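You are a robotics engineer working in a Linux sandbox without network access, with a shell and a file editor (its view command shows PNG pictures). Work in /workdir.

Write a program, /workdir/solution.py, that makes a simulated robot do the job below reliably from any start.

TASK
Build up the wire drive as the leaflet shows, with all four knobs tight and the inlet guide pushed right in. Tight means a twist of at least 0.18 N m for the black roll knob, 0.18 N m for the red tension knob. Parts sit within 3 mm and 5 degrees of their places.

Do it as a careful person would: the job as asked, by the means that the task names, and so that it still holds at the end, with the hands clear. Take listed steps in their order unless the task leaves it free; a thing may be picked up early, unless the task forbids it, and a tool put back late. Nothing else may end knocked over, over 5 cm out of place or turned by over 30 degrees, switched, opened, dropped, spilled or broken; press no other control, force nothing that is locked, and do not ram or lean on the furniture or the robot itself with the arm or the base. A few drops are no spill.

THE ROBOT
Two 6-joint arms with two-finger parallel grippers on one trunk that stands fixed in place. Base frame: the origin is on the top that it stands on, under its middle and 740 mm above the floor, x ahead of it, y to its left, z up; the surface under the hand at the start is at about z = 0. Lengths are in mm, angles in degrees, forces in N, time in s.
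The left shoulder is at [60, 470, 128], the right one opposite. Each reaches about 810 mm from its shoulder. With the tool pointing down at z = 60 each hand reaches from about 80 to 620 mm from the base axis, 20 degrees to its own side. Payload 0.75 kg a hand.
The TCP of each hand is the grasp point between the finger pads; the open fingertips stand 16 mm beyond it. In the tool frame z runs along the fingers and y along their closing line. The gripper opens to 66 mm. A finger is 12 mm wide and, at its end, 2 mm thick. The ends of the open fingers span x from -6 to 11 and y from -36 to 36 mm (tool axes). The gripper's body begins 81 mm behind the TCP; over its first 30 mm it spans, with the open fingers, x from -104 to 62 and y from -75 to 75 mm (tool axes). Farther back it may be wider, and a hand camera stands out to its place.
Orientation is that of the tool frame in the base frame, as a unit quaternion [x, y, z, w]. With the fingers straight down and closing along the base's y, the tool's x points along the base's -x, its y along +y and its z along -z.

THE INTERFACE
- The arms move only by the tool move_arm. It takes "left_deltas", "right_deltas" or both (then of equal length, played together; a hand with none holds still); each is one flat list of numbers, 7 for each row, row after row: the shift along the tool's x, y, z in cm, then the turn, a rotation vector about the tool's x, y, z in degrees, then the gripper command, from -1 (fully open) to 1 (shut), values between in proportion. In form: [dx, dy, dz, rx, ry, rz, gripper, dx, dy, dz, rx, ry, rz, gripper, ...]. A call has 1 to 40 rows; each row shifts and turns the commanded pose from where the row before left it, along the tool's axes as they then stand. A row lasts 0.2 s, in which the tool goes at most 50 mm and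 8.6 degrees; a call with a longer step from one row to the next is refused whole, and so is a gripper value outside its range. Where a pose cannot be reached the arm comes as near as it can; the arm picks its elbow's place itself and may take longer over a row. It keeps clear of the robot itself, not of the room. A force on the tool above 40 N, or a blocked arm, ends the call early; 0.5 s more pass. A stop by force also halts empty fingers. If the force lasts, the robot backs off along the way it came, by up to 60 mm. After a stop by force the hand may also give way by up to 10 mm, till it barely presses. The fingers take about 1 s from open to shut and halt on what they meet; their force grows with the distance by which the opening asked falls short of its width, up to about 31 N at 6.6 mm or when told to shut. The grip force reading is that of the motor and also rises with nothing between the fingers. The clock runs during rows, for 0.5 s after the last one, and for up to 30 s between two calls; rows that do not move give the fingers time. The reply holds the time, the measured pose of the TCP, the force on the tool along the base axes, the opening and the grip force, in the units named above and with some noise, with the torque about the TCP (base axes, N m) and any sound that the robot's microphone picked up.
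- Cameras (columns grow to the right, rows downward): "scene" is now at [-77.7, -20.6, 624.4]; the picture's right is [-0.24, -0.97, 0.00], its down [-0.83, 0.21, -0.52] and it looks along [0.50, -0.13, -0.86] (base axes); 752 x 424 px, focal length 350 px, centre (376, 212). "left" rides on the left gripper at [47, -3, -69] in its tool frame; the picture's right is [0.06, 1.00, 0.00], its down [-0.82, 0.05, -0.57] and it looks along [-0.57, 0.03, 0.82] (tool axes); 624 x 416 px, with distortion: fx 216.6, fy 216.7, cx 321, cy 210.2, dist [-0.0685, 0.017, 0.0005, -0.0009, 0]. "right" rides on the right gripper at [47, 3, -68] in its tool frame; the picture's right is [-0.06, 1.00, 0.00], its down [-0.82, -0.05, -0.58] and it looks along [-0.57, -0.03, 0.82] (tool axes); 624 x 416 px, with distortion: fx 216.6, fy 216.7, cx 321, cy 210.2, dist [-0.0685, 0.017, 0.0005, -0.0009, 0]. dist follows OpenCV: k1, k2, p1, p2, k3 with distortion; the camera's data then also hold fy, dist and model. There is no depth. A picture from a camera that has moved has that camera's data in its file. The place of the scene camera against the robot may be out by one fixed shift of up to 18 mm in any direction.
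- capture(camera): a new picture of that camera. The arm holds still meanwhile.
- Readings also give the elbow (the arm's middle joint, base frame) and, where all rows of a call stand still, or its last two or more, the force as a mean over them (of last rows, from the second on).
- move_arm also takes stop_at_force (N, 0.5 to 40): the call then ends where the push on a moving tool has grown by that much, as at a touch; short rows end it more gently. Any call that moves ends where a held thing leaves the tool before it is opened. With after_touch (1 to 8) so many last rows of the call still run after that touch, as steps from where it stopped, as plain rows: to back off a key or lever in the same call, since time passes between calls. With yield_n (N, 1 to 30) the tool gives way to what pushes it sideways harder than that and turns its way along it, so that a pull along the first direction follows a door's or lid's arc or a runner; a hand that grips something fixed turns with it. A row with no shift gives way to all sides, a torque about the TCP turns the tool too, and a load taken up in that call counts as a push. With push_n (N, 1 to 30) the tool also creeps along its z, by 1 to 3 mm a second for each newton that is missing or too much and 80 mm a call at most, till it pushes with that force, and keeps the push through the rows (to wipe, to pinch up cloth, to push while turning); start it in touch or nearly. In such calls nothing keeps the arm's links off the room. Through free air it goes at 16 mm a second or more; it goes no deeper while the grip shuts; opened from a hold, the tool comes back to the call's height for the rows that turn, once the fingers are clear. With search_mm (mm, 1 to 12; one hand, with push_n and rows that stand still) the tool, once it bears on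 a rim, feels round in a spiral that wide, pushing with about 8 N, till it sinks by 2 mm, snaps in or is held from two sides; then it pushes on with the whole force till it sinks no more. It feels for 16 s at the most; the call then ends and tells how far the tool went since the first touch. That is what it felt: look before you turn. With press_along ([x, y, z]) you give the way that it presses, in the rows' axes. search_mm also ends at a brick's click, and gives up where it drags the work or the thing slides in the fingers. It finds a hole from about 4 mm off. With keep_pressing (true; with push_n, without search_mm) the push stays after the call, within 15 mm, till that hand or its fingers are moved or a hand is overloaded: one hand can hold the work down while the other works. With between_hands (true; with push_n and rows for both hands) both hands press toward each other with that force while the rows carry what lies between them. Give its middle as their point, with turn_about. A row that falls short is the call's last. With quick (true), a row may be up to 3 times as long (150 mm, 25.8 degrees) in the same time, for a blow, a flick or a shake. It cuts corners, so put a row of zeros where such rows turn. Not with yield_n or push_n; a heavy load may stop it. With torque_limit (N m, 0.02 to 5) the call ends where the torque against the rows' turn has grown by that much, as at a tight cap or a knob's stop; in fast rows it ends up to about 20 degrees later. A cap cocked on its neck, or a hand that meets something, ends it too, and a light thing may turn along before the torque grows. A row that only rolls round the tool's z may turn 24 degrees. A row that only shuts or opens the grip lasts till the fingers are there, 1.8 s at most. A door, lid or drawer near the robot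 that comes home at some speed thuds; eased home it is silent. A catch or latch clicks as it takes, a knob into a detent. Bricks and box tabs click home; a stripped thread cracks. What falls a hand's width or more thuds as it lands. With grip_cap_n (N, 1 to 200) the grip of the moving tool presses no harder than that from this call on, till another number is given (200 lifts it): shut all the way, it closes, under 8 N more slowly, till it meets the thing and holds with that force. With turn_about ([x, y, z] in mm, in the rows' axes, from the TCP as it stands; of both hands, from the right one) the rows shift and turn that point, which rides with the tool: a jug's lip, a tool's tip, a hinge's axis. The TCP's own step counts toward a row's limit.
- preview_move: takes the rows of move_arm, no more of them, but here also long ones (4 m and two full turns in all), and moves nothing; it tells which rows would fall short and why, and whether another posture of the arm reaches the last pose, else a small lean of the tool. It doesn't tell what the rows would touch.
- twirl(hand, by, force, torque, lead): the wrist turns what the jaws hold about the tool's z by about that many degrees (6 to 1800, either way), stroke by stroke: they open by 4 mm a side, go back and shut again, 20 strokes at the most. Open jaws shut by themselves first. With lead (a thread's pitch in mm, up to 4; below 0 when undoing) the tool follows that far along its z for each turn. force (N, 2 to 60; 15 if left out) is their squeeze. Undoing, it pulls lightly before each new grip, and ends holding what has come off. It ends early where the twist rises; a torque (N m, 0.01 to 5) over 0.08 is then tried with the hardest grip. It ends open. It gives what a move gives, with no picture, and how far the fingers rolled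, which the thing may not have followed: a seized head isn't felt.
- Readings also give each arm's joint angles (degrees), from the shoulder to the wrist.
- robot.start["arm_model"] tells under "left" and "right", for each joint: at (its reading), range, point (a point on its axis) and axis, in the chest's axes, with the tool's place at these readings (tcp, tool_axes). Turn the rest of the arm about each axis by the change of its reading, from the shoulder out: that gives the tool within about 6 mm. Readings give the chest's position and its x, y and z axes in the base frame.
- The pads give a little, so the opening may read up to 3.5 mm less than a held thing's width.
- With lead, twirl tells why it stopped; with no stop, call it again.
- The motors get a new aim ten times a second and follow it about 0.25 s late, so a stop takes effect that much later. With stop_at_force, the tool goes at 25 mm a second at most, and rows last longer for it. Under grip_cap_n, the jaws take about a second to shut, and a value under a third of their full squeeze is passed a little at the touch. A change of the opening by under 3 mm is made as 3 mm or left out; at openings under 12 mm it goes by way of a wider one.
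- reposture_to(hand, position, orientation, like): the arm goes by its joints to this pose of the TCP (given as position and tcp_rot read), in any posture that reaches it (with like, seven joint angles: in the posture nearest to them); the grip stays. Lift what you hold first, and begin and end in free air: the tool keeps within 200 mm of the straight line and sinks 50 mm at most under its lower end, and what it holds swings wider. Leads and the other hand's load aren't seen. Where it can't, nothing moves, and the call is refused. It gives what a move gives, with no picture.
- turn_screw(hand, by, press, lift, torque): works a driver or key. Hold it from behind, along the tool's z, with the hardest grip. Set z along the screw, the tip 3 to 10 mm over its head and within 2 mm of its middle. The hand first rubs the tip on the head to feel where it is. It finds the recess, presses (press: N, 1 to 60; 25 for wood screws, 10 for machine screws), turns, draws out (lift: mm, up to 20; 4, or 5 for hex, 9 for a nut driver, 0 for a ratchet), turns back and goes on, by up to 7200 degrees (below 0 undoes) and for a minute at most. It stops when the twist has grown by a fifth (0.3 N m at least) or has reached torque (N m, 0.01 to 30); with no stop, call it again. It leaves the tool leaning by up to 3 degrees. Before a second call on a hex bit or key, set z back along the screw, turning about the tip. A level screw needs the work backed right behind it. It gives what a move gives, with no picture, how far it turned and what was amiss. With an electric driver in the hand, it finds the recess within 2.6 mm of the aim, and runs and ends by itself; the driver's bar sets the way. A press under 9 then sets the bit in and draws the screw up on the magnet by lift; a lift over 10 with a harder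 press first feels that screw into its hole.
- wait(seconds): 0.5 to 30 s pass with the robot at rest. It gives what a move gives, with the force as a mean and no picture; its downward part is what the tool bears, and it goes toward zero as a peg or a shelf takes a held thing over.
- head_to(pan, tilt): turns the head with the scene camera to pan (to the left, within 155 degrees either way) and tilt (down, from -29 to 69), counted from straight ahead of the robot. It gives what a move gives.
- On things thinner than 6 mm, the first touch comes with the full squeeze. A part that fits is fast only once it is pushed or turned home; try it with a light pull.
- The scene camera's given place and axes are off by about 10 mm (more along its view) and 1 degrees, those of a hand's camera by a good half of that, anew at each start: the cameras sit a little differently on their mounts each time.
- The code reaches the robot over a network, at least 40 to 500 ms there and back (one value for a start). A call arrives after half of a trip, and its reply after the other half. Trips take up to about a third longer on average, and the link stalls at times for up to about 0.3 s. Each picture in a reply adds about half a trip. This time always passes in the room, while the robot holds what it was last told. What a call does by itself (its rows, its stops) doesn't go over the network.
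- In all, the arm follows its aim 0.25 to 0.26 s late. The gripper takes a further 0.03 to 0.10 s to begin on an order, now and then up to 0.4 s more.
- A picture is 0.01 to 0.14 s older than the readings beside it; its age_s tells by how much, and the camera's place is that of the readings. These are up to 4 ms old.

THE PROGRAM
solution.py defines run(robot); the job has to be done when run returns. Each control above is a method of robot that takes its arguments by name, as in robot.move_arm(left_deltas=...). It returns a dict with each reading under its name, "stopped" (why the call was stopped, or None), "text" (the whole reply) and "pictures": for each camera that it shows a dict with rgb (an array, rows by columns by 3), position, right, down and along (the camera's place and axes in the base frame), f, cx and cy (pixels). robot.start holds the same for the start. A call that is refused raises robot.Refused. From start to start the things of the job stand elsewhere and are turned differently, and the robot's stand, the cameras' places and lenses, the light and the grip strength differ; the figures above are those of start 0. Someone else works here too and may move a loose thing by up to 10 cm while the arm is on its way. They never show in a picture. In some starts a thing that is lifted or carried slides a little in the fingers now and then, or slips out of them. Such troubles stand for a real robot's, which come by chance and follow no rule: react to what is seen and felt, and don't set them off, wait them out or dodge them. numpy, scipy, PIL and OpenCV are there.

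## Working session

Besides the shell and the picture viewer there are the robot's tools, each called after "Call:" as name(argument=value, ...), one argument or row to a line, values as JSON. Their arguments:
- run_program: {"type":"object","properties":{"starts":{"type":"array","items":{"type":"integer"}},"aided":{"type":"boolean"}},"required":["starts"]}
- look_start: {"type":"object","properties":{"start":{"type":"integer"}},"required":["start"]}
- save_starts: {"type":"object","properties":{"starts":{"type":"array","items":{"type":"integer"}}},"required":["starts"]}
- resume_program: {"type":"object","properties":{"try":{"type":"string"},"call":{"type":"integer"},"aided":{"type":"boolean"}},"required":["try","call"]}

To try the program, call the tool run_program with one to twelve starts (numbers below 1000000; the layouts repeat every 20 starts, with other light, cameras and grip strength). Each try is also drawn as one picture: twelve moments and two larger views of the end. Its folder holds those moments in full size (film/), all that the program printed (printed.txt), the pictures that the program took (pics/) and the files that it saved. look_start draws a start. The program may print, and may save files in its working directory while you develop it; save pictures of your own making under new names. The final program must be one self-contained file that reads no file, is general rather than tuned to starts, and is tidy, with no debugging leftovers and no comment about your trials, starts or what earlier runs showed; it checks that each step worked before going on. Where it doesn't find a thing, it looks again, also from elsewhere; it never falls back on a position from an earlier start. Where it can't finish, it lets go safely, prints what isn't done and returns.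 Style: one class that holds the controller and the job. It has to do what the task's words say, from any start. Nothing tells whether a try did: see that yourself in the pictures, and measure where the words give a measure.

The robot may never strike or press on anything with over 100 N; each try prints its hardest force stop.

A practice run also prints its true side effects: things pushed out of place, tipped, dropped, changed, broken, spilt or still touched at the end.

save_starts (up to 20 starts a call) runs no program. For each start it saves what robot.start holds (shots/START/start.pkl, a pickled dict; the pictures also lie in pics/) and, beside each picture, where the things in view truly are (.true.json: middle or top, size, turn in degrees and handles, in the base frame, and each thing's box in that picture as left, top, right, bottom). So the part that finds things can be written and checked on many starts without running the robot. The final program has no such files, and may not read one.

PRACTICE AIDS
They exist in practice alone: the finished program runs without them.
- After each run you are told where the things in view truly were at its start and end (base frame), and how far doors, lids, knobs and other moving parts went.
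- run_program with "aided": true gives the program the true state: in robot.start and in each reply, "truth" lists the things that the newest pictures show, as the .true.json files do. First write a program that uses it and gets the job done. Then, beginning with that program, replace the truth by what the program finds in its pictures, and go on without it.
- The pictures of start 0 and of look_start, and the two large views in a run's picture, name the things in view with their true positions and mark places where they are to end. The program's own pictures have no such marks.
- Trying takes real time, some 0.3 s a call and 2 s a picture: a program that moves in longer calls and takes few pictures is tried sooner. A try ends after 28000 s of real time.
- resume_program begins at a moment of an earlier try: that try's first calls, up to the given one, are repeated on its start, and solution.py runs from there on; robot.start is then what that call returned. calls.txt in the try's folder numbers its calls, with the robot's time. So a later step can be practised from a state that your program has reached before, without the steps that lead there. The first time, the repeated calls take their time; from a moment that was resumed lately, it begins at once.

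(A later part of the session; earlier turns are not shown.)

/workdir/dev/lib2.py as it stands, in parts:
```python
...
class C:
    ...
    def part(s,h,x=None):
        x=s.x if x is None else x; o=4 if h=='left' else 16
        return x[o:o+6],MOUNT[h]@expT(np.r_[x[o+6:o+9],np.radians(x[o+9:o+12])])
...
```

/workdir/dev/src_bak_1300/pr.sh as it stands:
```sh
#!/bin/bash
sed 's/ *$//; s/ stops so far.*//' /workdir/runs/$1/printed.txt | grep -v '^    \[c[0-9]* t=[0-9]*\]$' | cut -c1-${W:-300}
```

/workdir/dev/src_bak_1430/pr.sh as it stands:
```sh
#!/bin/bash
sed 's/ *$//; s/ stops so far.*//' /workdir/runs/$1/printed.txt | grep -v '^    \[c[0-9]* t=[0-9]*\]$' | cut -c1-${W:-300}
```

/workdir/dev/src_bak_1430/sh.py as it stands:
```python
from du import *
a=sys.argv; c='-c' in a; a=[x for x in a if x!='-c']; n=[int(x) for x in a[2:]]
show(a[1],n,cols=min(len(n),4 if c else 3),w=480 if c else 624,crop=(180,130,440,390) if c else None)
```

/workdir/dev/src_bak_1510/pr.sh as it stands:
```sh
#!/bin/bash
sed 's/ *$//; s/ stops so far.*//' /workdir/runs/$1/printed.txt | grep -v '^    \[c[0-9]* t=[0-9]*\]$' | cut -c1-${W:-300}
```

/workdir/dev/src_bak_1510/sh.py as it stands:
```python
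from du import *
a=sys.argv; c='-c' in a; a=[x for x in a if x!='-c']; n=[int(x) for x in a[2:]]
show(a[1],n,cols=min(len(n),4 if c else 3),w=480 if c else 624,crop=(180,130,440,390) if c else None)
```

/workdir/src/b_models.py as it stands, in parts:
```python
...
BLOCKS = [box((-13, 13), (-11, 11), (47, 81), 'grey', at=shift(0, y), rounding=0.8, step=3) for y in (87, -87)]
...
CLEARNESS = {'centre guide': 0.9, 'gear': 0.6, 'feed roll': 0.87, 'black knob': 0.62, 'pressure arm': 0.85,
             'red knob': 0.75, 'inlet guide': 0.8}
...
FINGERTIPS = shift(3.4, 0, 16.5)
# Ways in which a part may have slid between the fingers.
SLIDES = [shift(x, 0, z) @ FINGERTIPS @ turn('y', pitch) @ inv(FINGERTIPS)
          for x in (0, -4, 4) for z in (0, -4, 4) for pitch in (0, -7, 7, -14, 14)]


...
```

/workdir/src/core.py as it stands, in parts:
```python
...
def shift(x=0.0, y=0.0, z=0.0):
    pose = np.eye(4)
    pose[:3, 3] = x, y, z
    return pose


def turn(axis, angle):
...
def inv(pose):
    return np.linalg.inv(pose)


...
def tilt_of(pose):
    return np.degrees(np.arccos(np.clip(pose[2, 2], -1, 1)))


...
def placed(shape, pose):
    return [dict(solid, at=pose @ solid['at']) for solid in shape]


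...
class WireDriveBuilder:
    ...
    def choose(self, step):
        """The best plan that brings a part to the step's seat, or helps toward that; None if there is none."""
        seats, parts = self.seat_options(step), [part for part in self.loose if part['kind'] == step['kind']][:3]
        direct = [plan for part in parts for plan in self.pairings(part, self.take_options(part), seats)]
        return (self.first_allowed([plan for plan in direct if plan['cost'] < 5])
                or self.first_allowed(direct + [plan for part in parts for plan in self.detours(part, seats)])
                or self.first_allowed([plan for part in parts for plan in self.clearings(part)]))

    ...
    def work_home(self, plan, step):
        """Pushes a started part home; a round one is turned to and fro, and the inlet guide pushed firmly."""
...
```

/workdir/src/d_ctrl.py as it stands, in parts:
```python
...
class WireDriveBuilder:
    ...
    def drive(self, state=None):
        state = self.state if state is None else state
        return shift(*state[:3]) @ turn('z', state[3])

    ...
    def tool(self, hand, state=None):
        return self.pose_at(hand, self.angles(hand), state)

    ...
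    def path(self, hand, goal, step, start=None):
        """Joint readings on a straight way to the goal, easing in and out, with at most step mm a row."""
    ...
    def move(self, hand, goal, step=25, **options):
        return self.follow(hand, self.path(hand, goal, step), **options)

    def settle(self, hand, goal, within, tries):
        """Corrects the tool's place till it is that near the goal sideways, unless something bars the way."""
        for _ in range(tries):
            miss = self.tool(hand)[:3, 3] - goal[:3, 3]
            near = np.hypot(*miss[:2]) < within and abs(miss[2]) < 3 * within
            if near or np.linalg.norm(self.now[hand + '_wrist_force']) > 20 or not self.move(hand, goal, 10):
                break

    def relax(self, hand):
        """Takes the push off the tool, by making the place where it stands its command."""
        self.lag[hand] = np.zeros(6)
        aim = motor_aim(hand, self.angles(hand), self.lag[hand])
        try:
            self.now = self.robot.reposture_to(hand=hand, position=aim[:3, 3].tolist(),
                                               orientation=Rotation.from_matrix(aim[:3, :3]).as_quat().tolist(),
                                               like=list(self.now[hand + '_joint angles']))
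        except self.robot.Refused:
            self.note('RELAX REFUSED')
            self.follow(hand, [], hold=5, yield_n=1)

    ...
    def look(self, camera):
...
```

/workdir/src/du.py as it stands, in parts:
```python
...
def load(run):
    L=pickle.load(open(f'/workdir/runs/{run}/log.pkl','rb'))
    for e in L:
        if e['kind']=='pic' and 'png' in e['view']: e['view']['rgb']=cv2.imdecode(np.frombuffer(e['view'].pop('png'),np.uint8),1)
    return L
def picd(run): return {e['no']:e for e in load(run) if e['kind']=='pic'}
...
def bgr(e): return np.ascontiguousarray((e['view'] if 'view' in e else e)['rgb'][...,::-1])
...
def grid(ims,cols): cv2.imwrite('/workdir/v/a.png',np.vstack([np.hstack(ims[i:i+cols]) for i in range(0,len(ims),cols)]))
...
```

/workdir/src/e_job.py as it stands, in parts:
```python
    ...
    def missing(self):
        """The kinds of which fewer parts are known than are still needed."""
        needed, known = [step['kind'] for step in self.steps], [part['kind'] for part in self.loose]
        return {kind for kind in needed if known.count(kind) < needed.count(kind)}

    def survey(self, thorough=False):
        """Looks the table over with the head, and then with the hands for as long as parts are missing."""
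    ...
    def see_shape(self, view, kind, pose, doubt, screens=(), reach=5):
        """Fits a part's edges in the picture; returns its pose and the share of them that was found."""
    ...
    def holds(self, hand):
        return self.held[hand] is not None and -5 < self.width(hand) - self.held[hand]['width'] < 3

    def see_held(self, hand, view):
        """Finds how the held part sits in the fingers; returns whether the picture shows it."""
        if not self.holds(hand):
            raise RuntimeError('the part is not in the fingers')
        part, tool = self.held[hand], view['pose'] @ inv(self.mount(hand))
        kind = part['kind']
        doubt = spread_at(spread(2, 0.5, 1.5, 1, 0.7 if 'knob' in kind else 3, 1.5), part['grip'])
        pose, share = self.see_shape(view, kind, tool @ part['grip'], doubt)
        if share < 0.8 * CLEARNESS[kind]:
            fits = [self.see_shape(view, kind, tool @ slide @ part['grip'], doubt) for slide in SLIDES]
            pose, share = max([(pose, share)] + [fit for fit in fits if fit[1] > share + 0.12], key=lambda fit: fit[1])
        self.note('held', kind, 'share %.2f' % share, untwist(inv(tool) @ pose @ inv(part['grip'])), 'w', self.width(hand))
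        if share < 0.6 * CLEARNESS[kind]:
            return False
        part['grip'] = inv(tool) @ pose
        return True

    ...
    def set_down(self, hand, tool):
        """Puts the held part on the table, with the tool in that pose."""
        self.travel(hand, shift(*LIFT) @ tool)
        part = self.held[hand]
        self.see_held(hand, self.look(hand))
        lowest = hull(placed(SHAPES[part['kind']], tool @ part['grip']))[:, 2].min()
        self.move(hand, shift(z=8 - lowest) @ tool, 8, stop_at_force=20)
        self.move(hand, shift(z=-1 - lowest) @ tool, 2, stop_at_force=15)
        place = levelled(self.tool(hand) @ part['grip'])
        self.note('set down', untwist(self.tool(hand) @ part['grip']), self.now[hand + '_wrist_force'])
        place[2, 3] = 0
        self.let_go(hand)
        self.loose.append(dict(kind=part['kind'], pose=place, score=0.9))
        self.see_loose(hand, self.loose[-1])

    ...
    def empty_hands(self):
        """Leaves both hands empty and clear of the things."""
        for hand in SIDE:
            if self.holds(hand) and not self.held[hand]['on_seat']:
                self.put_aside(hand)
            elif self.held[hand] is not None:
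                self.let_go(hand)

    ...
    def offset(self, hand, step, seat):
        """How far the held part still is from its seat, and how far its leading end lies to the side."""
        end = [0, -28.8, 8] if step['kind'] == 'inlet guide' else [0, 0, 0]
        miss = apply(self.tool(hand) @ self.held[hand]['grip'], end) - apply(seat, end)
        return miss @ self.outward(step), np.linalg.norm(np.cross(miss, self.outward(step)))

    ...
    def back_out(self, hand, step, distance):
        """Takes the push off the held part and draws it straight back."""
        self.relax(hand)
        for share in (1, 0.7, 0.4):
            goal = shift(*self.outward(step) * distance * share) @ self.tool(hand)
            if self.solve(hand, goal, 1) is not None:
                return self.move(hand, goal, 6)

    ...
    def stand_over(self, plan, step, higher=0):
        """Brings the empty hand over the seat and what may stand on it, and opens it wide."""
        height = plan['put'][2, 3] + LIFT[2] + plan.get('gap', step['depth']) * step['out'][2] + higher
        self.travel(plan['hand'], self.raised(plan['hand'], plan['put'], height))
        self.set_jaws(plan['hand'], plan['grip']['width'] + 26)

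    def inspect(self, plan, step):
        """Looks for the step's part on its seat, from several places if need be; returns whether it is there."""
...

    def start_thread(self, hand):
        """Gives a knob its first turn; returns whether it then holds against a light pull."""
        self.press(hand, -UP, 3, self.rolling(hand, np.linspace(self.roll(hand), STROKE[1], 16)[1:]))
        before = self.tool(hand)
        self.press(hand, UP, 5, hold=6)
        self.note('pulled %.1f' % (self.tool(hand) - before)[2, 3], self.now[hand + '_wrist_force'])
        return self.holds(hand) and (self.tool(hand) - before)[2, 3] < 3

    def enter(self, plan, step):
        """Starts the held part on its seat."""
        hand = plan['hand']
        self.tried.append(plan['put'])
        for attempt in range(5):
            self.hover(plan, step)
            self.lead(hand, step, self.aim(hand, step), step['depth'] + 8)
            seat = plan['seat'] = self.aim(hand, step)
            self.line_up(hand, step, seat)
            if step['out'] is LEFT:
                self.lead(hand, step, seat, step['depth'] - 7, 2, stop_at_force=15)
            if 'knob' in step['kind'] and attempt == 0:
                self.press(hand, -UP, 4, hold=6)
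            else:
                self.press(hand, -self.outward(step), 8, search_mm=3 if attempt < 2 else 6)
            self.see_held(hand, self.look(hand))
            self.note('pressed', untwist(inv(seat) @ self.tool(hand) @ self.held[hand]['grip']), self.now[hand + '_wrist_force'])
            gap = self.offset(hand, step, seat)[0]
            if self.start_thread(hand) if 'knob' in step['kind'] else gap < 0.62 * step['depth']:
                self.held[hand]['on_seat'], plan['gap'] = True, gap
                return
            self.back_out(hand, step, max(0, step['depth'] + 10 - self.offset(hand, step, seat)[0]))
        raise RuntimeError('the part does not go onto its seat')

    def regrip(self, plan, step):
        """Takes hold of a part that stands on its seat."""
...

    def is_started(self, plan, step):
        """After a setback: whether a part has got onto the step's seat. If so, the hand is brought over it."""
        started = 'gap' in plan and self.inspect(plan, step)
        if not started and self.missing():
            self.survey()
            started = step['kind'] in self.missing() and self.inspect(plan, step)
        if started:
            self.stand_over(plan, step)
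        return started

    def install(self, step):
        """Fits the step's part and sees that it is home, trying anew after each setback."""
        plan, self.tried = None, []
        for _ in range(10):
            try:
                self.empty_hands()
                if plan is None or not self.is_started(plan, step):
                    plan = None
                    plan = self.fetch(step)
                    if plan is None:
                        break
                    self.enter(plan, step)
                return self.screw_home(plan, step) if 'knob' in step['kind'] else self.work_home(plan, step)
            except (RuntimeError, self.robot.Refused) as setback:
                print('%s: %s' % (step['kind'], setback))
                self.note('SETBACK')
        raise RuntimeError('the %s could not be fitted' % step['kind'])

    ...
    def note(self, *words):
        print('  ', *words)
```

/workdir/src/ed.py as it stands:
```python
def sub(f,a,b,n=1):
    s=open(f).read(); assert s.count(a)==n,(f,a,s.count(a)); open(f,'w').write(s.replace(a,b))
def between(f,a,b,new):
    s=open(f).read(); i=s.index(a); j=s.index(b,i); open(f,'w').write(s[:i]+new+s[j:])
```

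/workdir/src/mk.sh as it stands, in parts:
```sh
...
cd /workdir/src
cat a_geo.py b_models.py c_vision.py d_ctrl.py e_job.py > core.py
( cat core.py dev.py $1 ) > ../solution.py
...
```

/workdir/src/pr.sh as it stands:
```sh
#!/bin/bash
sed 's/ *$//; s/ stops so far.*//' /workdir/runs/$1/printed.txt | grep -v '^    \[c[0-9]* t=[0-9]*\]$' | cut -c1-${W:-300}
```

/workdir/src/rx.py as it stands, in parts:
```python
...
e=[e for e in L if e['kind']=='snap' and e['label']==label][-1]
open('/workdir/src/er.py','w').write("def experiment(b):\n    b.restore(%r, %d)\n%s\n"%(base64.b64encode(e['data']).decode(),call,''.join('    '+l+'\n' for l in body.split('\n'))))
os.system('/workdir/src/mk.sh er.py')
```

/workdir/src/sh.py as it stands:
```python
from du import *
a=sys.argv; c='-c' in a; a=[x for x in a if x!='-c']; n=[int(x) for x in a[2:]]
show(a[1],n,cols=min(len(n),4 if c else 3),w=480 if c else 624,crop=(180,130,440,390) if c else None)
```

```bash
cd /workdir/src; cat > /tmp/p.py <<'E'
import sys; sys.path.insert(0,'/workdir/src')
from ed import *
between('d_ctrl.py','    def settle(','    def relax(','''    def settle(self, hand, goal, within, tries):
        """Corrects the tool's place till it is that near the goal sideways, unless something bars the way."""
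        for attempt in range(tries):
            miss = self.tool(hand)[:3, 3] - goal[:3, 3]
            if np.hypot(*miss[:2]) < within and abs(miss[2]) < 3 * within:
                break
            short = shift(*miss * 0.4 * (attempt > 1))  # Full corrections can set the arm swinging to and fro.
            if np.linalg.norm(self.now[hand + '_wrist_force']) > 20 or not self.move(hand, short @ goal, 10):
                break

''')
sub('b_models.py',"""SLIDES = [shift(x, 0, z) @ FINGERTIPS @ turn('y', pitch) @ inv(FINGERTIPS)
          for x in (0, -4, 4) for z in (0, -4, 4) for pitch in (0, -7, 7, -14, 14)]
""","""SLIDES = [shift(x, 0, z) @ FINGERTIPS @ turn('y', pitch) @ inv(FINGERTIPS)
          for x in (0, -4, 4) for z in (0, -4, 4) for pitch in range(-35, 36, 7) if abs(pitch) < 15 or z == 0]
""")
sub('e_job.py',"""        pose, share = self.see_shape(view, kind, tool @ part['grip'], doubt)
        if share < 0.8 * CLEARNESS[kind]:
            fits = [self.see_shape(view, kind, tool @ slide @ part['grip'], doubt) for slide in SLIDES]
""","""        screens = placed(BLOCKS, self.drive())
        pose, share = self.see_shape(view, kind, tool @ part['grip'], doubt, screens)
        if share < 0.8 * CLEARNESS[kind]:
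            fits = [self.see_shape(view, kind, tool @ slide @ part['grip'], doubt, screens) for slide in SLIDES]
""")
sub('e_job.py',"""    def start_thread(self, hand):
""","""    def is_cocked(self, hand, step, seat):
        \"\"\"Looks at the held part after a push; returns whether it has caught by an edge and swung in the fingers.\"\"\"
        seen = self.see_held(hand, self.look(hand))
        if step['kind'] in ('gear', 'inlet guide') or self.offset(hand, step, seat)[0] < 2.5:
            return False  # A long bore keeps its part straight.
        return not seen or tilt_of(inv(seat) @ self.tool(hand) @ self.held[hand]['grip']) > 16

    def start_thread(self, hand):
""")
sub('e_job.py',"""            self.see_held(hand, self.look(hand))
            self.note('pressed',""","""            cocked = self.is_cocked(hand, step, seat)
            self.note('pressed',""")
sub('e_job.py',"""else gap < 0.62 * step['depth']:
""","""else gap < 0.62 * step['depth'] and not cocked:
""")
sub('e_job.py',"""            self.see_held(hand, self.look(hand))
            self.note('worked',""","""            if self.is_cocked(hand, step, seat):
                self.back_out(hand, step, step['depth'] + 10 - self.offset(hand, step, seat)[0])
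                self.held[hand]['on_seat'] = False
                raise RuntimeError('the part is cocked on its seat')
            self.note('worked',""")
between('e_job.py','    def is_started(','    def install(','''    def feel_for(self, plan, step):
        """Shuts the fingers where a part would be that is caught on its seat; returns whether they meet it."""
        plan['gap'] = step['depth'] / 2
        plan.setdefault('seat', self.drive() @ step['seat'])
        self.stand_over(plan, step)
        try:
            self.regrip(plan, step)
        except RuntimeError:
            self.empty_hands()
        return self.holds(plan['hand'])

    def is_started(self, plan, step):
        """After a setback: whether a part has got onto the step's seat. If so, the hand is brought to it."""
        started = 'gap' in plan and self.inspect(plan, step)
        if not started and self.missing():
            self.survey()
            started = step['kind'] in self.missing() and self.inspect(plan, step)
        if started:
            self.stand_over(plan, step)
        return started or step['kind'] in self.missing() and 'seat' in plan and self.feel_for(plan, step)

''')
sub('e_job.py',"""        plan.setdefault('seat', self.drive() @ step['seat'])
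""","")
E
python /tmp/p.py; ./mk.sh e6.py; grep -l "left the tool" /workdir/runs/0[12]*/printed.txt | while read f; do r=$(basename $(dirname $f)); echo $r $(W=100 ./pr.sh $r | grep -E "^[a-z]+.*left the tool|not in the fingers" | head -3 | cut -c1-60); done; cat res.py rx.py
```

```text
015_start0
015_start3
017_start12 centre guide: the part is not in the fingers
019_start105 black knob: the part is not in the fingers black knob: the part is not in the fingers
019_start108 gear: the part is not in the fingers gear: stopped in row 25 (left hand): the held thing left the
020_start105
021_start129 pressure arm: stopped in row 1 (right hand): the held thing
021_start137 feed roll: the part is not in the fingers pressure arm: stopped in row 31 (right hand): the held thing
022_start146 red knob: stopped in row 22 (right hand): the held thing lef
import sys,pickle,base64,os
run,label=sys.argv[1],int(sys.argv[2]); body=sys.argv[3] if len(sys.argv)>3 else 'b.carry_on(); b.withdraw()'
e=[e for e in pickle.load(open(f'/workdir/runs/{run}/log.pkl','rb')) if e['kind']=='snap' and e['label']==label][-1]
open('/workdir/src/er.py','w').write("def experiment(b):\n    b.restore(%r, %d)\n    %s\n"%(base64.b64encode(e['data']).decode(),e['call'],body))
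os.system('/workdir/src/mk.sh er.py'); print('resume',run,'call',e['call'])
import sys,pickle,base64,os
# rx.py RUN LABEL CALL file : experiment body from file, builder state from the snap
run,label,call=sys.argv[1],int(sys.argv[2]),int(sys.argv[3]); body=open(sys.argv[4]).read()
L=pickle.load(open(f'/workdir/runs/{run}/log.pkl','rb'))
e=[e for e in L if e['kind']=='snap' and e['label']==label][-1]
open('/workdir/src/er.py','w').write("def experiment(b):\n    b.restore(%r, %d)\n%s\n"%(base64.b64encode(e['data']).decode(),call,''.join('    '+l+'\n' for l in body.split('\n'))))
os.system('/workdir/src/mk.sh er.py')
```

```bash
cd /workdir/src; python - <<'E'
from du import *
import base64
P=picd('022_start141'); e=P[54]
blob=base64.b64encode(pickle.dumps((e['held'],e['state']))).decode()
open('/tmp/b.txt','w').write(f"""b.held,b.state=pickle.loads(base64.b64decode({blob!r})); b.opening['right']=0; b.loose=[p for p in b.loose if p['kind']!='feed roll']
step=b.steps[0]; seat=b.drive()@step['seat']
print(b.is_cocked('right',step,seat))
b.back_out('right',step,16)
b.install(step)""")
E
python rx.py 022_start141 4 261 /tmp/b.txt; grep -n "^ *26[0-9]" /workdir/runs/022_start141/calls.txt | cut -c1-150
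```

```text
260:260 461.6 s move_arm
261:261 469.9 s move_arm
262:262 469.9 s capture
263:263 471.7 s reposture_to
264:264 474.9 s move_arm
265:265 478.4 s move_arm
266:266 478.5 s capture
267:267 483.0 s move_arm
268:268 483.1 s capture
269:269 487.6 s move_arm
```

Call:
resume_program(
  try="022_start141",
  call=261,
)

```text
start 141: the program ran to its end; ended at 522 s after 42 calls; force stops 0; side effects: none; picture: runs/023_start141/film.png
truly, at the start (base frame, mm): centre guide middle [122.0, 147.0, 17.0], turned 84.0 degrees; inlet guide middle [271.0, 155.0, 8.0], turned 75.0 degrees; drive gear middle [430.0, 232.0, 12.0], turned 82.0 degrees; blue feed roll middle [438.0, -135.0, 7.0], turned 7.0 degrees; pressure arm middle [573.0, -322.0, 14.0], turned -5.0 degrees; drive gear middle [442.0, 347.0, 12.0], turned 94.0 degrees; blue feed roll middle [357.0, 276.0, 7.0], turned 7.0 degrees; pressure arm middle [145.0, -169.0, 14.0], turned -109.0 degrees; black roll knob middle [241.0, -92.0, 10.0], turned -90.0 degrees; red tension knob middle [284.0, -243.0, 14.0], turned -93.0 degrees; black roll knob middle [356.0, -183.0, 10.0], turned -116.0 degrees; red tension knob middle [382.0, -237.0, 14.0], turned -147.0 degrees; wire drive leaflet middle [604.0, 3.0, 133.0], turned -88.0 degrees
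truly, at the end (base frame, mm): centre guide middle [340.0, 0.0, 67.0], turned -88.0 degrees; inlet guide middle [271.0, 155.0, 8.0], turned 75.0 degrees; drive gear middle [320.0, 40.0, 64.0], turned -14.0 degrees; blue feed roll middle [319.0, -40.0, 69.0], turned -3.0 degrees; pressure arm middle [573.0, -322.0, 14.0], turned -5.0 degrees; drive gear middle [319.0, -40.0, 64.0], turned 14.0 degrees; blue feed roll middle [319.0, 41.0, 69.0], turned -96.0 degrees; pressure arm middle [145.0, -169.0, 14.0], turned -109.0 degrees; black roll knob middle [241.0, -92.0, 10.0], turned -90.0 degrees; red tension knob middle [284.0, -243.0, 14.0], turned -93.0 degrees; black roll knob middle [356.0, -183.0, 10.0], turned -116.0 degrees; red tension knob middle [382.0, -237.0, 14.0], turned -147.0 degrees; wire drive leaflet middle [604.0, 3.0, 133.0], turned -88.0 degrees
```

```bash
cd /workdir/src; W=170 ./pr.sh 023_start141; python sh.py 023_start141 51 52 53 54 55 56
```

```text
  #51 held feed roll share 0.74 [-6.2  -0.38  1.87 -0.83 28.22  0.68] w 39.0
True
  #52 held feed roll share 0.78 [-0.09 -0.11 -0.22 -0.26  0.83  0.61] w 39.0
  #52 set down [199.1  -23.23   9.04 -21.06  23.35  87.3 ] [-0.8, -0.7, 1.9]
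  #53 loose [('feed roll', array([198.74, -24.03,  -1.82]), 0, 0.71)]
  #53 plan right feed roll cost 1.8 fit tilt 12 [198.74 -24.13  18.56] [316.69 -43.53  82.18]
  #54 loose [('feed roll', array([198.72, -23.5 ,  -2.18]), 0, 0.76)]
  #54 at grasp [-0.21  0.55  0.67 -0.01  0.03  0.08]
  #55 held feed roll share 0.88 [ 0.39  0.04 -0.23  0.09 -0.55 -0.04] w 39.0
  #56 held feed roll share 0.85 [ 1.21 -0.01  4.03 -0.02 -0.9   0.  ] w 38.8
  #56 drive right share 0.78 wide 0.81 [ 0.15 -0.05 -0.03 -0.08 -0.11 -0.1 ]
  #57 held feed roll share 0.84 [ 0.1  -0.09  0.02  0.06 -0.59 -0.04] w 38.8
  #57 lined [ 0.6  -0.38 14.62 -0.09  0.08  0.08] 0.7
    [c295 t=515] row 2 (right hand): SANK the right: [-1.9, -2.1, -13.0]
  #58 held feed roll share 0.81 [ 0.09 -0.08 -0.51 -0.08  0.51  0.02] w 38.8
  #58 pressed [ 0.41 -0.1  -0.77 -0.16 -0.01 -0.03] [-1.1, -3.5, -0.8]
  #59 seated -0.8 share 0.89
END
```

View /workdir/v/a.png

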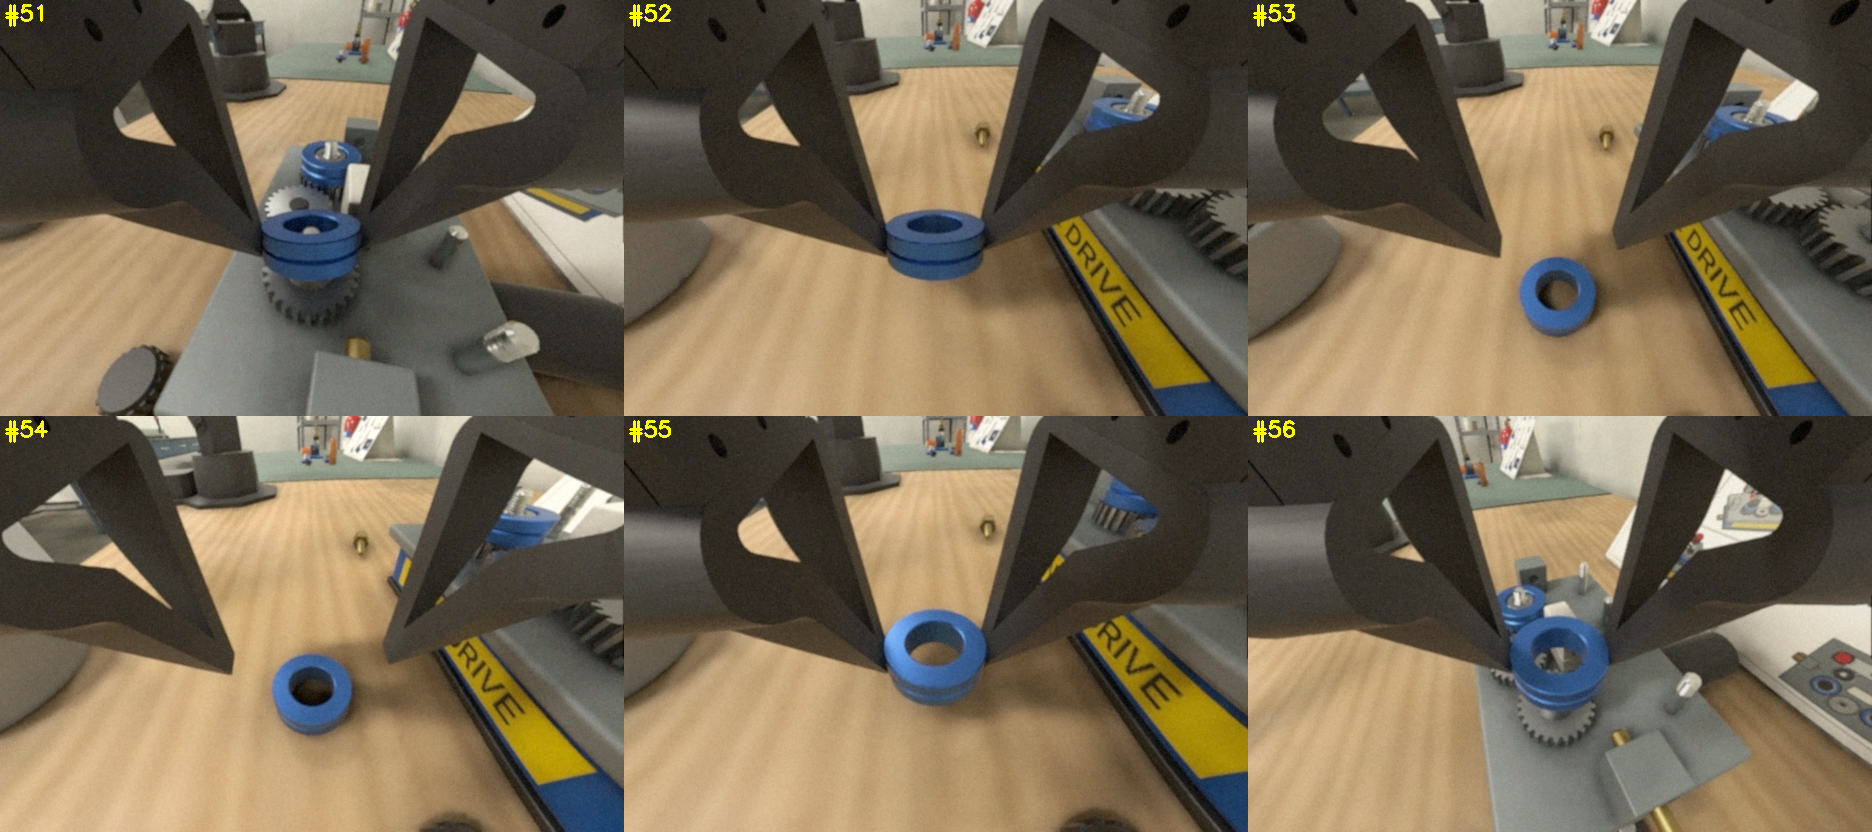

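```bash
cd /workdir/src; python - <<'E'
from du import *
import base64
L=load('022_start141'); i=[k for k,e in enumerate(L) if e['kind']=='pic' and e['no']==59][0]; print([e['n'] for e in L[i-3:i] if 'n' in e]); e=L[i]
blob=base64.b64encode(pickle.dumps((e['held'],e['state']))).decode()
open('/tmp/b.txt','w').write(f"""b.held,b.state=pickle.loads(base64.b64decode({blob!r})); b.opening['right']=66
step=b.steps[0]; plan=b.choose(step); b.loose=[p for p in b.loose if p['kind']!='feed roll']; plan['seat']=b.drive()@step['seat']; plan['gap']=5
print(b.is_started(plan,step))
try: b.work_home(plan,step)
except RuntimeError as e: print(e); b.install(step)""")
E
sed -n 270,284p /workdir/runs/022_start141/calls.txt
```

```text
[274, 275, 276]
270 487.9 s capture
271 489.8 s reposture_to
272 491.2 s move_arm
273 493.4 s move_arm
274 493.6 s preview_move
275 494.8 s move_arm
276 495.8 s move_arm
277 495.9 s capture
278 496.4 s preview_move
279 497.8 s move_arm
280 498.6 s move_arm
281 498.8 s capture
282 500.4 s move_arm
283 500.5 s preview_move
284 508.1 s move_arm
```

```bash
cd /workdir/src; python rx.py 022_start141 4 277 /tmp/b.txt
```

```text
(no output)
```

Call:
resume_program(
  try="022_start141",
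  call=277,
)

```text
start 141: the program ran to its end; ended at 709 s after 135 calls; force stops 0; side effects: none; picture: runs/024_start141/film.png
truly, at the start (base frame, mm): centre guide middle [122.0, 147.0, 17.0], turned 84.0 degrees; inlet guide middle [271.0, 155.0, 8.0], turned 75.0 degrees; drive gear middle [430.0, 232.0, 12.0], turned 82.0 degrees; blue feed roll middle [438.0, -135.0, 7.0], turned 7.0 degrees; pressure arm middle [573.0, -322.0, 14.0], turned -5.0 degrees; drive gear middle [442.0, 347.0, 12.0], turned 94.0 degrees; blue feed roll middle [357.0, 276.0, 7.0], turned 7.0 degrees; pressure arm middle [145.0, -169.0, 14.0], turned -109.0 degrees; black roll knob middle [241.0, -92.0, 10.0], turned -90.0 degrees; red tension knob middle [284.0, -243.0, 14.0], turned -93.0 degrees; black roll knob middle [356.0, -183.0, 10.0], turned -116.0 degrees; red tension knob middle [382.0, -237.0, 14.0], turned -147.0 degrees; wire drive leaflet middle [604.0, 3.0, 133.0], turned -88.0 degrees
truly, at the end (base frame, mm): centre guide middle [340.0, 1.0, 67.0], turned -88.0 degrees; inlet guide middle [271.0, 155.0, 8.0], turned 75.0 degrees; drive gear middle [320.0, 40.0, 64.0], turned -14.0 degrees; blue feed roll middle [319.0, -40.0, 69.0], turned 19.0 degrees; pressure arm middle [573.0, -322.0, 14.0], turned -5.0 degrees; drive gear middle [319.0, -40.0, 64.0], turned 13.0 degrees; blue feed roll middle [319.0, 41.0, 69.0], turned -96.0 degrees; pressure arm middle [145.0, -169.0, 14.0], turned -109.0 degrees; black roll knob middle [241.0, -92.0, 10.0], turned -90.0 degrees; red tension knob middle [284.0, -243.0, 14.0], turned -93.0 degrees; black roll knob middle [356.0, -183.0, 10.0], turned -116.0 degrees; red tension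 knob middle [382.0, -237.0, 14.0], turned -147.0 degrees; wire drive leaflet middle [604.0, 3.0, 133.0], turned -88.0 degrees
```

```bash
cd /workdir/src; W=150 ./pr.sh 024_start141 | grep -v survey
```

```text
  #51 seated 10.4 share 0.27
  #52 drive right share 0.73 wide 0.74 [ 0.07 -0.04 -0.08 -0.05 -0.11 -0.01]
  #52 seated -2.4 share 0.34
  #53 drive right share 0.79 wide 0.81 [ 0.27 -0.15 -0.23 -0.09 -0.25 -0.09]
  #53 seated -0.1 share 0.23
  #54 seated -1.6 share 0.30
  #55 seated -2.2 share 0.38
  #65 seated 6.7 share 0.25
  #66 drive right share 0.78 wide 0.81 [ 0.08 -0.03 -0.09 -0.06 -0.09 -0.07]
  #66 seated -2.6 share 0.36
  #67 drive right share 0.72 wide 0.77 [ 0.79 -0.03 -0.24  0.1   0.05  0.04]
  #67 seated 0.3 share 0.29
  #68 seated -1.8 share 0.37
  #69 drive right share 0.78 wide 0.78 [ 0.06 -0.06  0.05 -0.07 -0.08 -0.03]
  #69 seated -2.0 share 0.41
  #70 drive right share 0.77 wide 0.78 [ 0.   -0.   -0.01 -0.01  0.01 -0.02]
  #70 seated 2.1 share 0.30
  #70 at grasp [-0.31 -0.14 -1.82  0.04  0.46  0.08]
True
  #71 held feed roll share 0.39 [-2.44  0.07  2.47  0.25 23.71 -0.18] w 38.8
the part is cocked on its seat
  #72 held feed roll share 0.35 [-14.26  -0.07   4.75  -0.07  33.98   0.06] w 38.8
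  #72 set down [200.98 -19.76   1.64  -0.08  -0.34  89.6 ] [-1.7, -6.3, 2.8]
  #73 loose [('feed roll', array([200.9 , -16.15,  -2.08]), 0, 0.65)]
  #73 plan right feed roll cost 1.8 fit tilt 12 [200.9  -16.26  18.31] [316.85 -43.22  82.42]
  #74 loose [('feed roll', array([201.08, -15.17,  -2.43]), 0, 0.71)]
  #74 at grasp [-0.12 -0.12 -0.15 -0.01  0.31  0.03]
  #75 held feed roll share 0.93 [ 0.1   0.02 -0.35  0.04 -0.6  -0.02] w 38.8
  #76 held feed roll share 0.86 [ 0.1  -0.02  0.03  0.22 -0.42 -0.1 ] w 38.8
  #77 held feed roll share 0.87 [ 0.07 -0.04 -0.05  0.01 -0.49 -0.01] w 38.8
  #77 drive right share 0.74 wide 0.76 [ 0.02 -0.01 -0.01 -0.01  0.   -0.03]
  #77 lined [ 2.12 -0.25 14.55 -0.17 -0.47 -0.03] 2.1
  #77 lined [ 0.52 -1.43 15.28 -0.35 -0.16 -0.37] 1.5
  #77 lined [ 0.83  1.65 14.7   0.2  -0.19  0.17] 1.8
  #77 lined [ 0.   -0.29 12.6  -0.47  0.06 -0.32] 0.3
    [c404 t=702] the right: [-0.2, 0.3, -0.7]
  #78 held feed roll share 0.74 [ 0.7  -0.08 -1.08 -0.09 -0.89  0.03] w 38.8
  #78 pressed [ 0.91 -0.23 -0.77 -0.27 -1.06 -0.32] [2.9, 2.4, 5.1]
  #79 drive right share 0.79 wide 0.81 [ 0.14  0.09 -0.08  0.05 -0.1  -0.04]
  #79 seated -0.5 share 0.90
END
```

```bash
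cd /workdir/src; for r in 017_start12 019_start105 019_start108 021_start129 021_start137; do echo == $r; W=150 ./pr.sh $r | grep -v "survey [lr]" | grep -B4 -A7 -E "^[a-z]+.*left the tool|not in the fingers" | grep -v "drive [lr]" | head -36; done
```

```text
== 017_start12
  #28 at grasp [-0.57 -0.53  1.54 -0.01  0.    0.26]
  #29 held centre guide share 0.97 [-0.28  0.03  0.59 -0.18  0.35  0.71] w 33.0
  #30 held centre guide share 0.92 [ 0.16 -0.12 -0.15  0.01 -0.01 -0.1 ] w 33.0
    [c115 t=206] row 5 (right hand): the held thing left the tool
centre guide: the part is not in the fingers
  #31 SETBACK
  #32 seated 0.2 share 0.92
  #33 seated -0.1 share 0.91
  #33 at grasp [ 0.23  0.38 -0.88  0.23  0.12 -0.  ]
  #34 seated -0.6 share 0.97
  #34 == STEP gear [-20.5  40.   52. ] t=226
  #34 plan left gear cost 0.0 fit tilt 0 [481.46 149.2   28.88] [320.87  33.57  80.94]
== 019_start105
  #65 held black knob share 0.73 [-4.2  -0.09 -6.17 -0.17 -0.32  0.02] w 27.7
  #65 pressed [-0.5   0.08  7.7  -0.59  1.93 -1.44] [-5.9, -9.8, -6.4]
    [c310 t=714] row 5 (right hand): the held thing left the tool
  #65 pulled 10.8 [-6.7, -10.2, -2.2]
black knob: the part is not in the fingers
  #66 SETBACK
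  #67 survey {'black knob'} [('pressur', 189.0, -293.0, 0.92), ('pressur', 470.0, -395.0, 0.86), ('inlet g', 329.0, 156.0, 0.87), ('pressur', 189.0, -
  #76 seated 7.9 share 0.69
  #77 seated 8.0 share 0.61
  #77 at grasp [-0.26  1.26 -0.76  0.04 -0.37 -0.09]
  #77 stroke roll 165 [-5.7, -9.5, 0.5] 28.0 27.4
  #78 seated 6.6 share 0.72
--
  #91 held black knob share 0.76 [-4.41 -0.07 -4.61 -0.15 -0.05  0.02] w 26.9
  #91 pressed [-0.85  0.02  8.14 -0.65  0.67 -1.44] [-1.2, 7.0, 14.1]
    [c484 t=1092] row 6 (right hand): the held thing left the tool
  #91 pulled 4.0 [-2.8, -2.7, -1.7]
black knob: the part is not in the fingers
  #92 SETBACK
  #93 survey {'black knob'} [('pressur', 189.0, -293.0, 0.93), ('pressur', 471.0, -395.0, 0.85), ('inlet g', 329.0, 156.0, 0.82), ('pressur', 471.0, -
  #102 seated 8.1 share 0.66
  #103 seated 8.0 share 0.66
  #103 at grasp [-0.01 -0.6   1.1   0.07  0.11  0.45]
  #103 stroke roll 165 [2.3, 1.4, -2.2] 28.6 27.9
  #104 seated 6.7 share 0.67
== 019_start108
  #34 plan left gear cost 0.0 fit tilt 0 [174.79 184.22  28.91] [318.64  42.72  79.07]
  #35 loose [('gear', array([170.25, 182.68,   0.06]), 0, 0.82)]
  #35 at grasp [ 0.35 -0.26 -0.08 -0.1  -0.16 -0.18]
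    [c139 t=294] row 6 (left hand): the held thing left the tool
gear: the part is not in the fingers
  #36 SETBACK
  #37 survey set() [('pressur', 416.0, -267.0, 0.85), ('pressur', 422.0, -107.0, 0.57), ('gear', 256.0, 367.0, 0.83), ('pressur', 416.0, -267.0, 0.52)
  #37 plan left gear cost 0.0 fit tilt 0 [178.82 181.68  29.09] [318.64  42.72  79.07]
  #38 loose [('gear', array([169.72, 182.7 ,  -0.04]), 0, 0.92)]
  #38 at grasp [ 0.1   0.73  1.42 -0.09 -0.03 -0.16]
  #39 held gear share 0.72 [ 0.42  0.02 -0.24 -0.05  0.25  0.01] w 21.0
  #40 held gear share 0.69 [-0.1   0.    0.24 -0.09  0.29  0.  ] w 21.0
--
  #44 loose [('gear', array([251.28, 373.59,  -0.37]), 0, 0.86)]
  #44 at grasp [ 0.34  0.13 -0.17 -0.23 -0.31 -0.32]
  #45 held gear share 0.76 [ 0.51 -0.    0.17 -0.26  0.13  0.13] w 21.4
    [c197 t=407] row 25 (left hand): the held thing left the tool
gear: stopped in row 25 (left hand): the held thing left the tool; the commanded pose is now the measured one
  #45 SETBACK
  #46 survey set() [('pressur', 416.0, -267.0, 0.85), ('pressur', 422.0, -107.0, 0.57), ('pressur', 417.0, -268.0, 0.52), ('red kno', 195.0, -233.0, 0
  #46 plan left gear cost 0.4 fit tilt 12 [281.28 209.06  30.26] [319.31 -33.73  80.48]
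  #47 loose []
  #48 survey set() [('pressur', 416.0, -267.0, 0.84), ('pressur', 422.0, -107.0, 0.57), ('pressur', 416.0, -268.0, 0.53), ('red kno', 195.0, -233.0, 0
  #48 plan left gear cost 0.4 fit tilt 12 [281.38 208.92  30.25] [319.31 -33.73  80.48]
  #49 loose []
== 021_start129
  #86 held pressure arm share 0.16 [-0.32  0.   -0.29  0.05  0.15  0.09] w 24.8
pressure arm: it does not show how the part sits in the fingers
  #86 SETBACK
    [c464 t=860] row 1 (right hand): the held thing left the tool
pressure arm: stopped in row 1 (right hand): the held thing left the tool; the commanded pose is now the measured one
  #86 SETBACK
  #87 survey set() [('pressur', 547.0, -240.0, 0.83), ('pressur', 200.0, -115.0, 0.82), ('pressur', 547.0, -240.0, 0.48), ('inlet g', 294.0, 206.0, 0.
  #87 plan right pressure arm cost 8.1 STAGE tilt 0 [175.32 -95.37  21.33] [218.77  31.4   21.5 ]
  #88 loose [('pressure arm', array([ 197.46, -118.45,   -0.18]), 50, 0.76)]
  #88 at grasp [-0.65  0.05 -0.16  0.03 -0.21 -0.2 ]
  #89 held pressure arm share 0.75 [ 0.17  0.17  0.3  -0.22  0.19 -0.02] w 23.8
  #90 held pressure arm share 0.83 [ 0.03  0.01  0.13 -0.08  0.15 -0.01] w 23.8
== 021_start137
  #40 plan right feed roll cost 1.8 fit tilt 12 [ 144.55 -159.75   20.27] [315.71 -61.28  82.59]
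  #41 loose [('feed roll', array([ 147.93, -160.62,    0.18]), 0, 0.9)]
  #41 at grasp [ 0.44 -0.23 -0.25 -0.29  0.12  0.22]
    [c191 t=363] row 8 (right hand): the held thing left the tool
feed roll: the part is not in the fingers
  #42 SETBACK
  #43 survey set() [('pressur', 381.0, -396.0, 0.89), ('pressur', 481.0, -47.0, 0.72), ('inlet g', 323.0, 98.0, 0.86), ('red kno', 147.0, -297.0, 0.77
  #43 plan right feed roll cost 1.8 fit tilt 12 [ 145.26 -161.67   20.26] [315.71 -61.28  82.59]
  #44 loose [('feed roll', array([ 148.78, -162.48,    0.14]), 0, 0.89)]
  #44 at grasp [-0.28 -0.79  0.52  0.24  0.02 -0.78]
  #45 held feed roll share 0.92 [-0.02  0.19  0.14  0.11 -1.1  -0.04] w 38.9
  #46 held feed roll share 0.80 [ 0.04 -0.01 -0.17 -0.19 -0.13  0.08] w 38.9
--
  #90 loose [('pressure arm', array([ 387.  , -395.76,   -1.41]), -160, 0.87)]
  #90 at grasp [-0.52 -0.57  0.71  0.21 -0.19 -0.13]
  #91 held pressure arm share 0.87 [ 0.41  0.1   0.21  0.53 -2.05  0.61] w 29.4
    [c502 t=958] row 31 (right hand): the held thing left the tool
pressure arm: stopped in row 31 (right hand): the held thing left the tool; the commanded pose is now the measured one
  #91 SETBACK
  #91 plan right pressure arm cost 4.6 fit tilt 0 [ 376.19 -366.23   20.26] [ 380.59 -109.5    70.64]
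  #92 loose []
  #93 survey set() [('pressur', 174.0, -10.0, 0.78), ('inlet g', 323.0, 98.0, 0.81), ('red kno', 195.0, -278.0, 0.77), ('red kno', 147.0, -297.0, 0.77
  #93 plan right pressure arm cost 3.3 fit tilt 0 [190.57 -36.42  21.47] [ 380.59 -109.5    70.64]
  #94 loose [('pressure arm', array([175.58, -10.83,   0.65]), -148, 0.88)]
  #94 at grasp [ 0.25  1.54 -0.99 -0.12 -0.22  0.1 ]
```

```bash
cd /workdir/src; python - <<'E'
from du import *
P=picd('022_start146'); ims=[]
for n in (157,158,171,172):
    e=P[n]; v=e['view']; h=e['h']
    if e['held'][h]: pose=inv(e['mount'])@e['held'][h]['grip']
    else: pose=None
    im=bgr(e)[::-1,::-1]; c=(305,185) if pose is not None else (303,235)
    ims.append(cv2.resize(im[c[1]-50:c[1]+50,c[0]-50:c[0]+50],None,fx=4.5,fy=4.5,interpolation=cv2.INTER_CUBIC))
P=picd('019_start108')
for n in (47,49):
    ims.append(cv2.resize(bgr(P[n])[::-1,::-1][130:330,210:410],(450,450),interpolation=cv2.INTER_CUBIC))
grid(ims,3)
E
```

```text
(no output)
```

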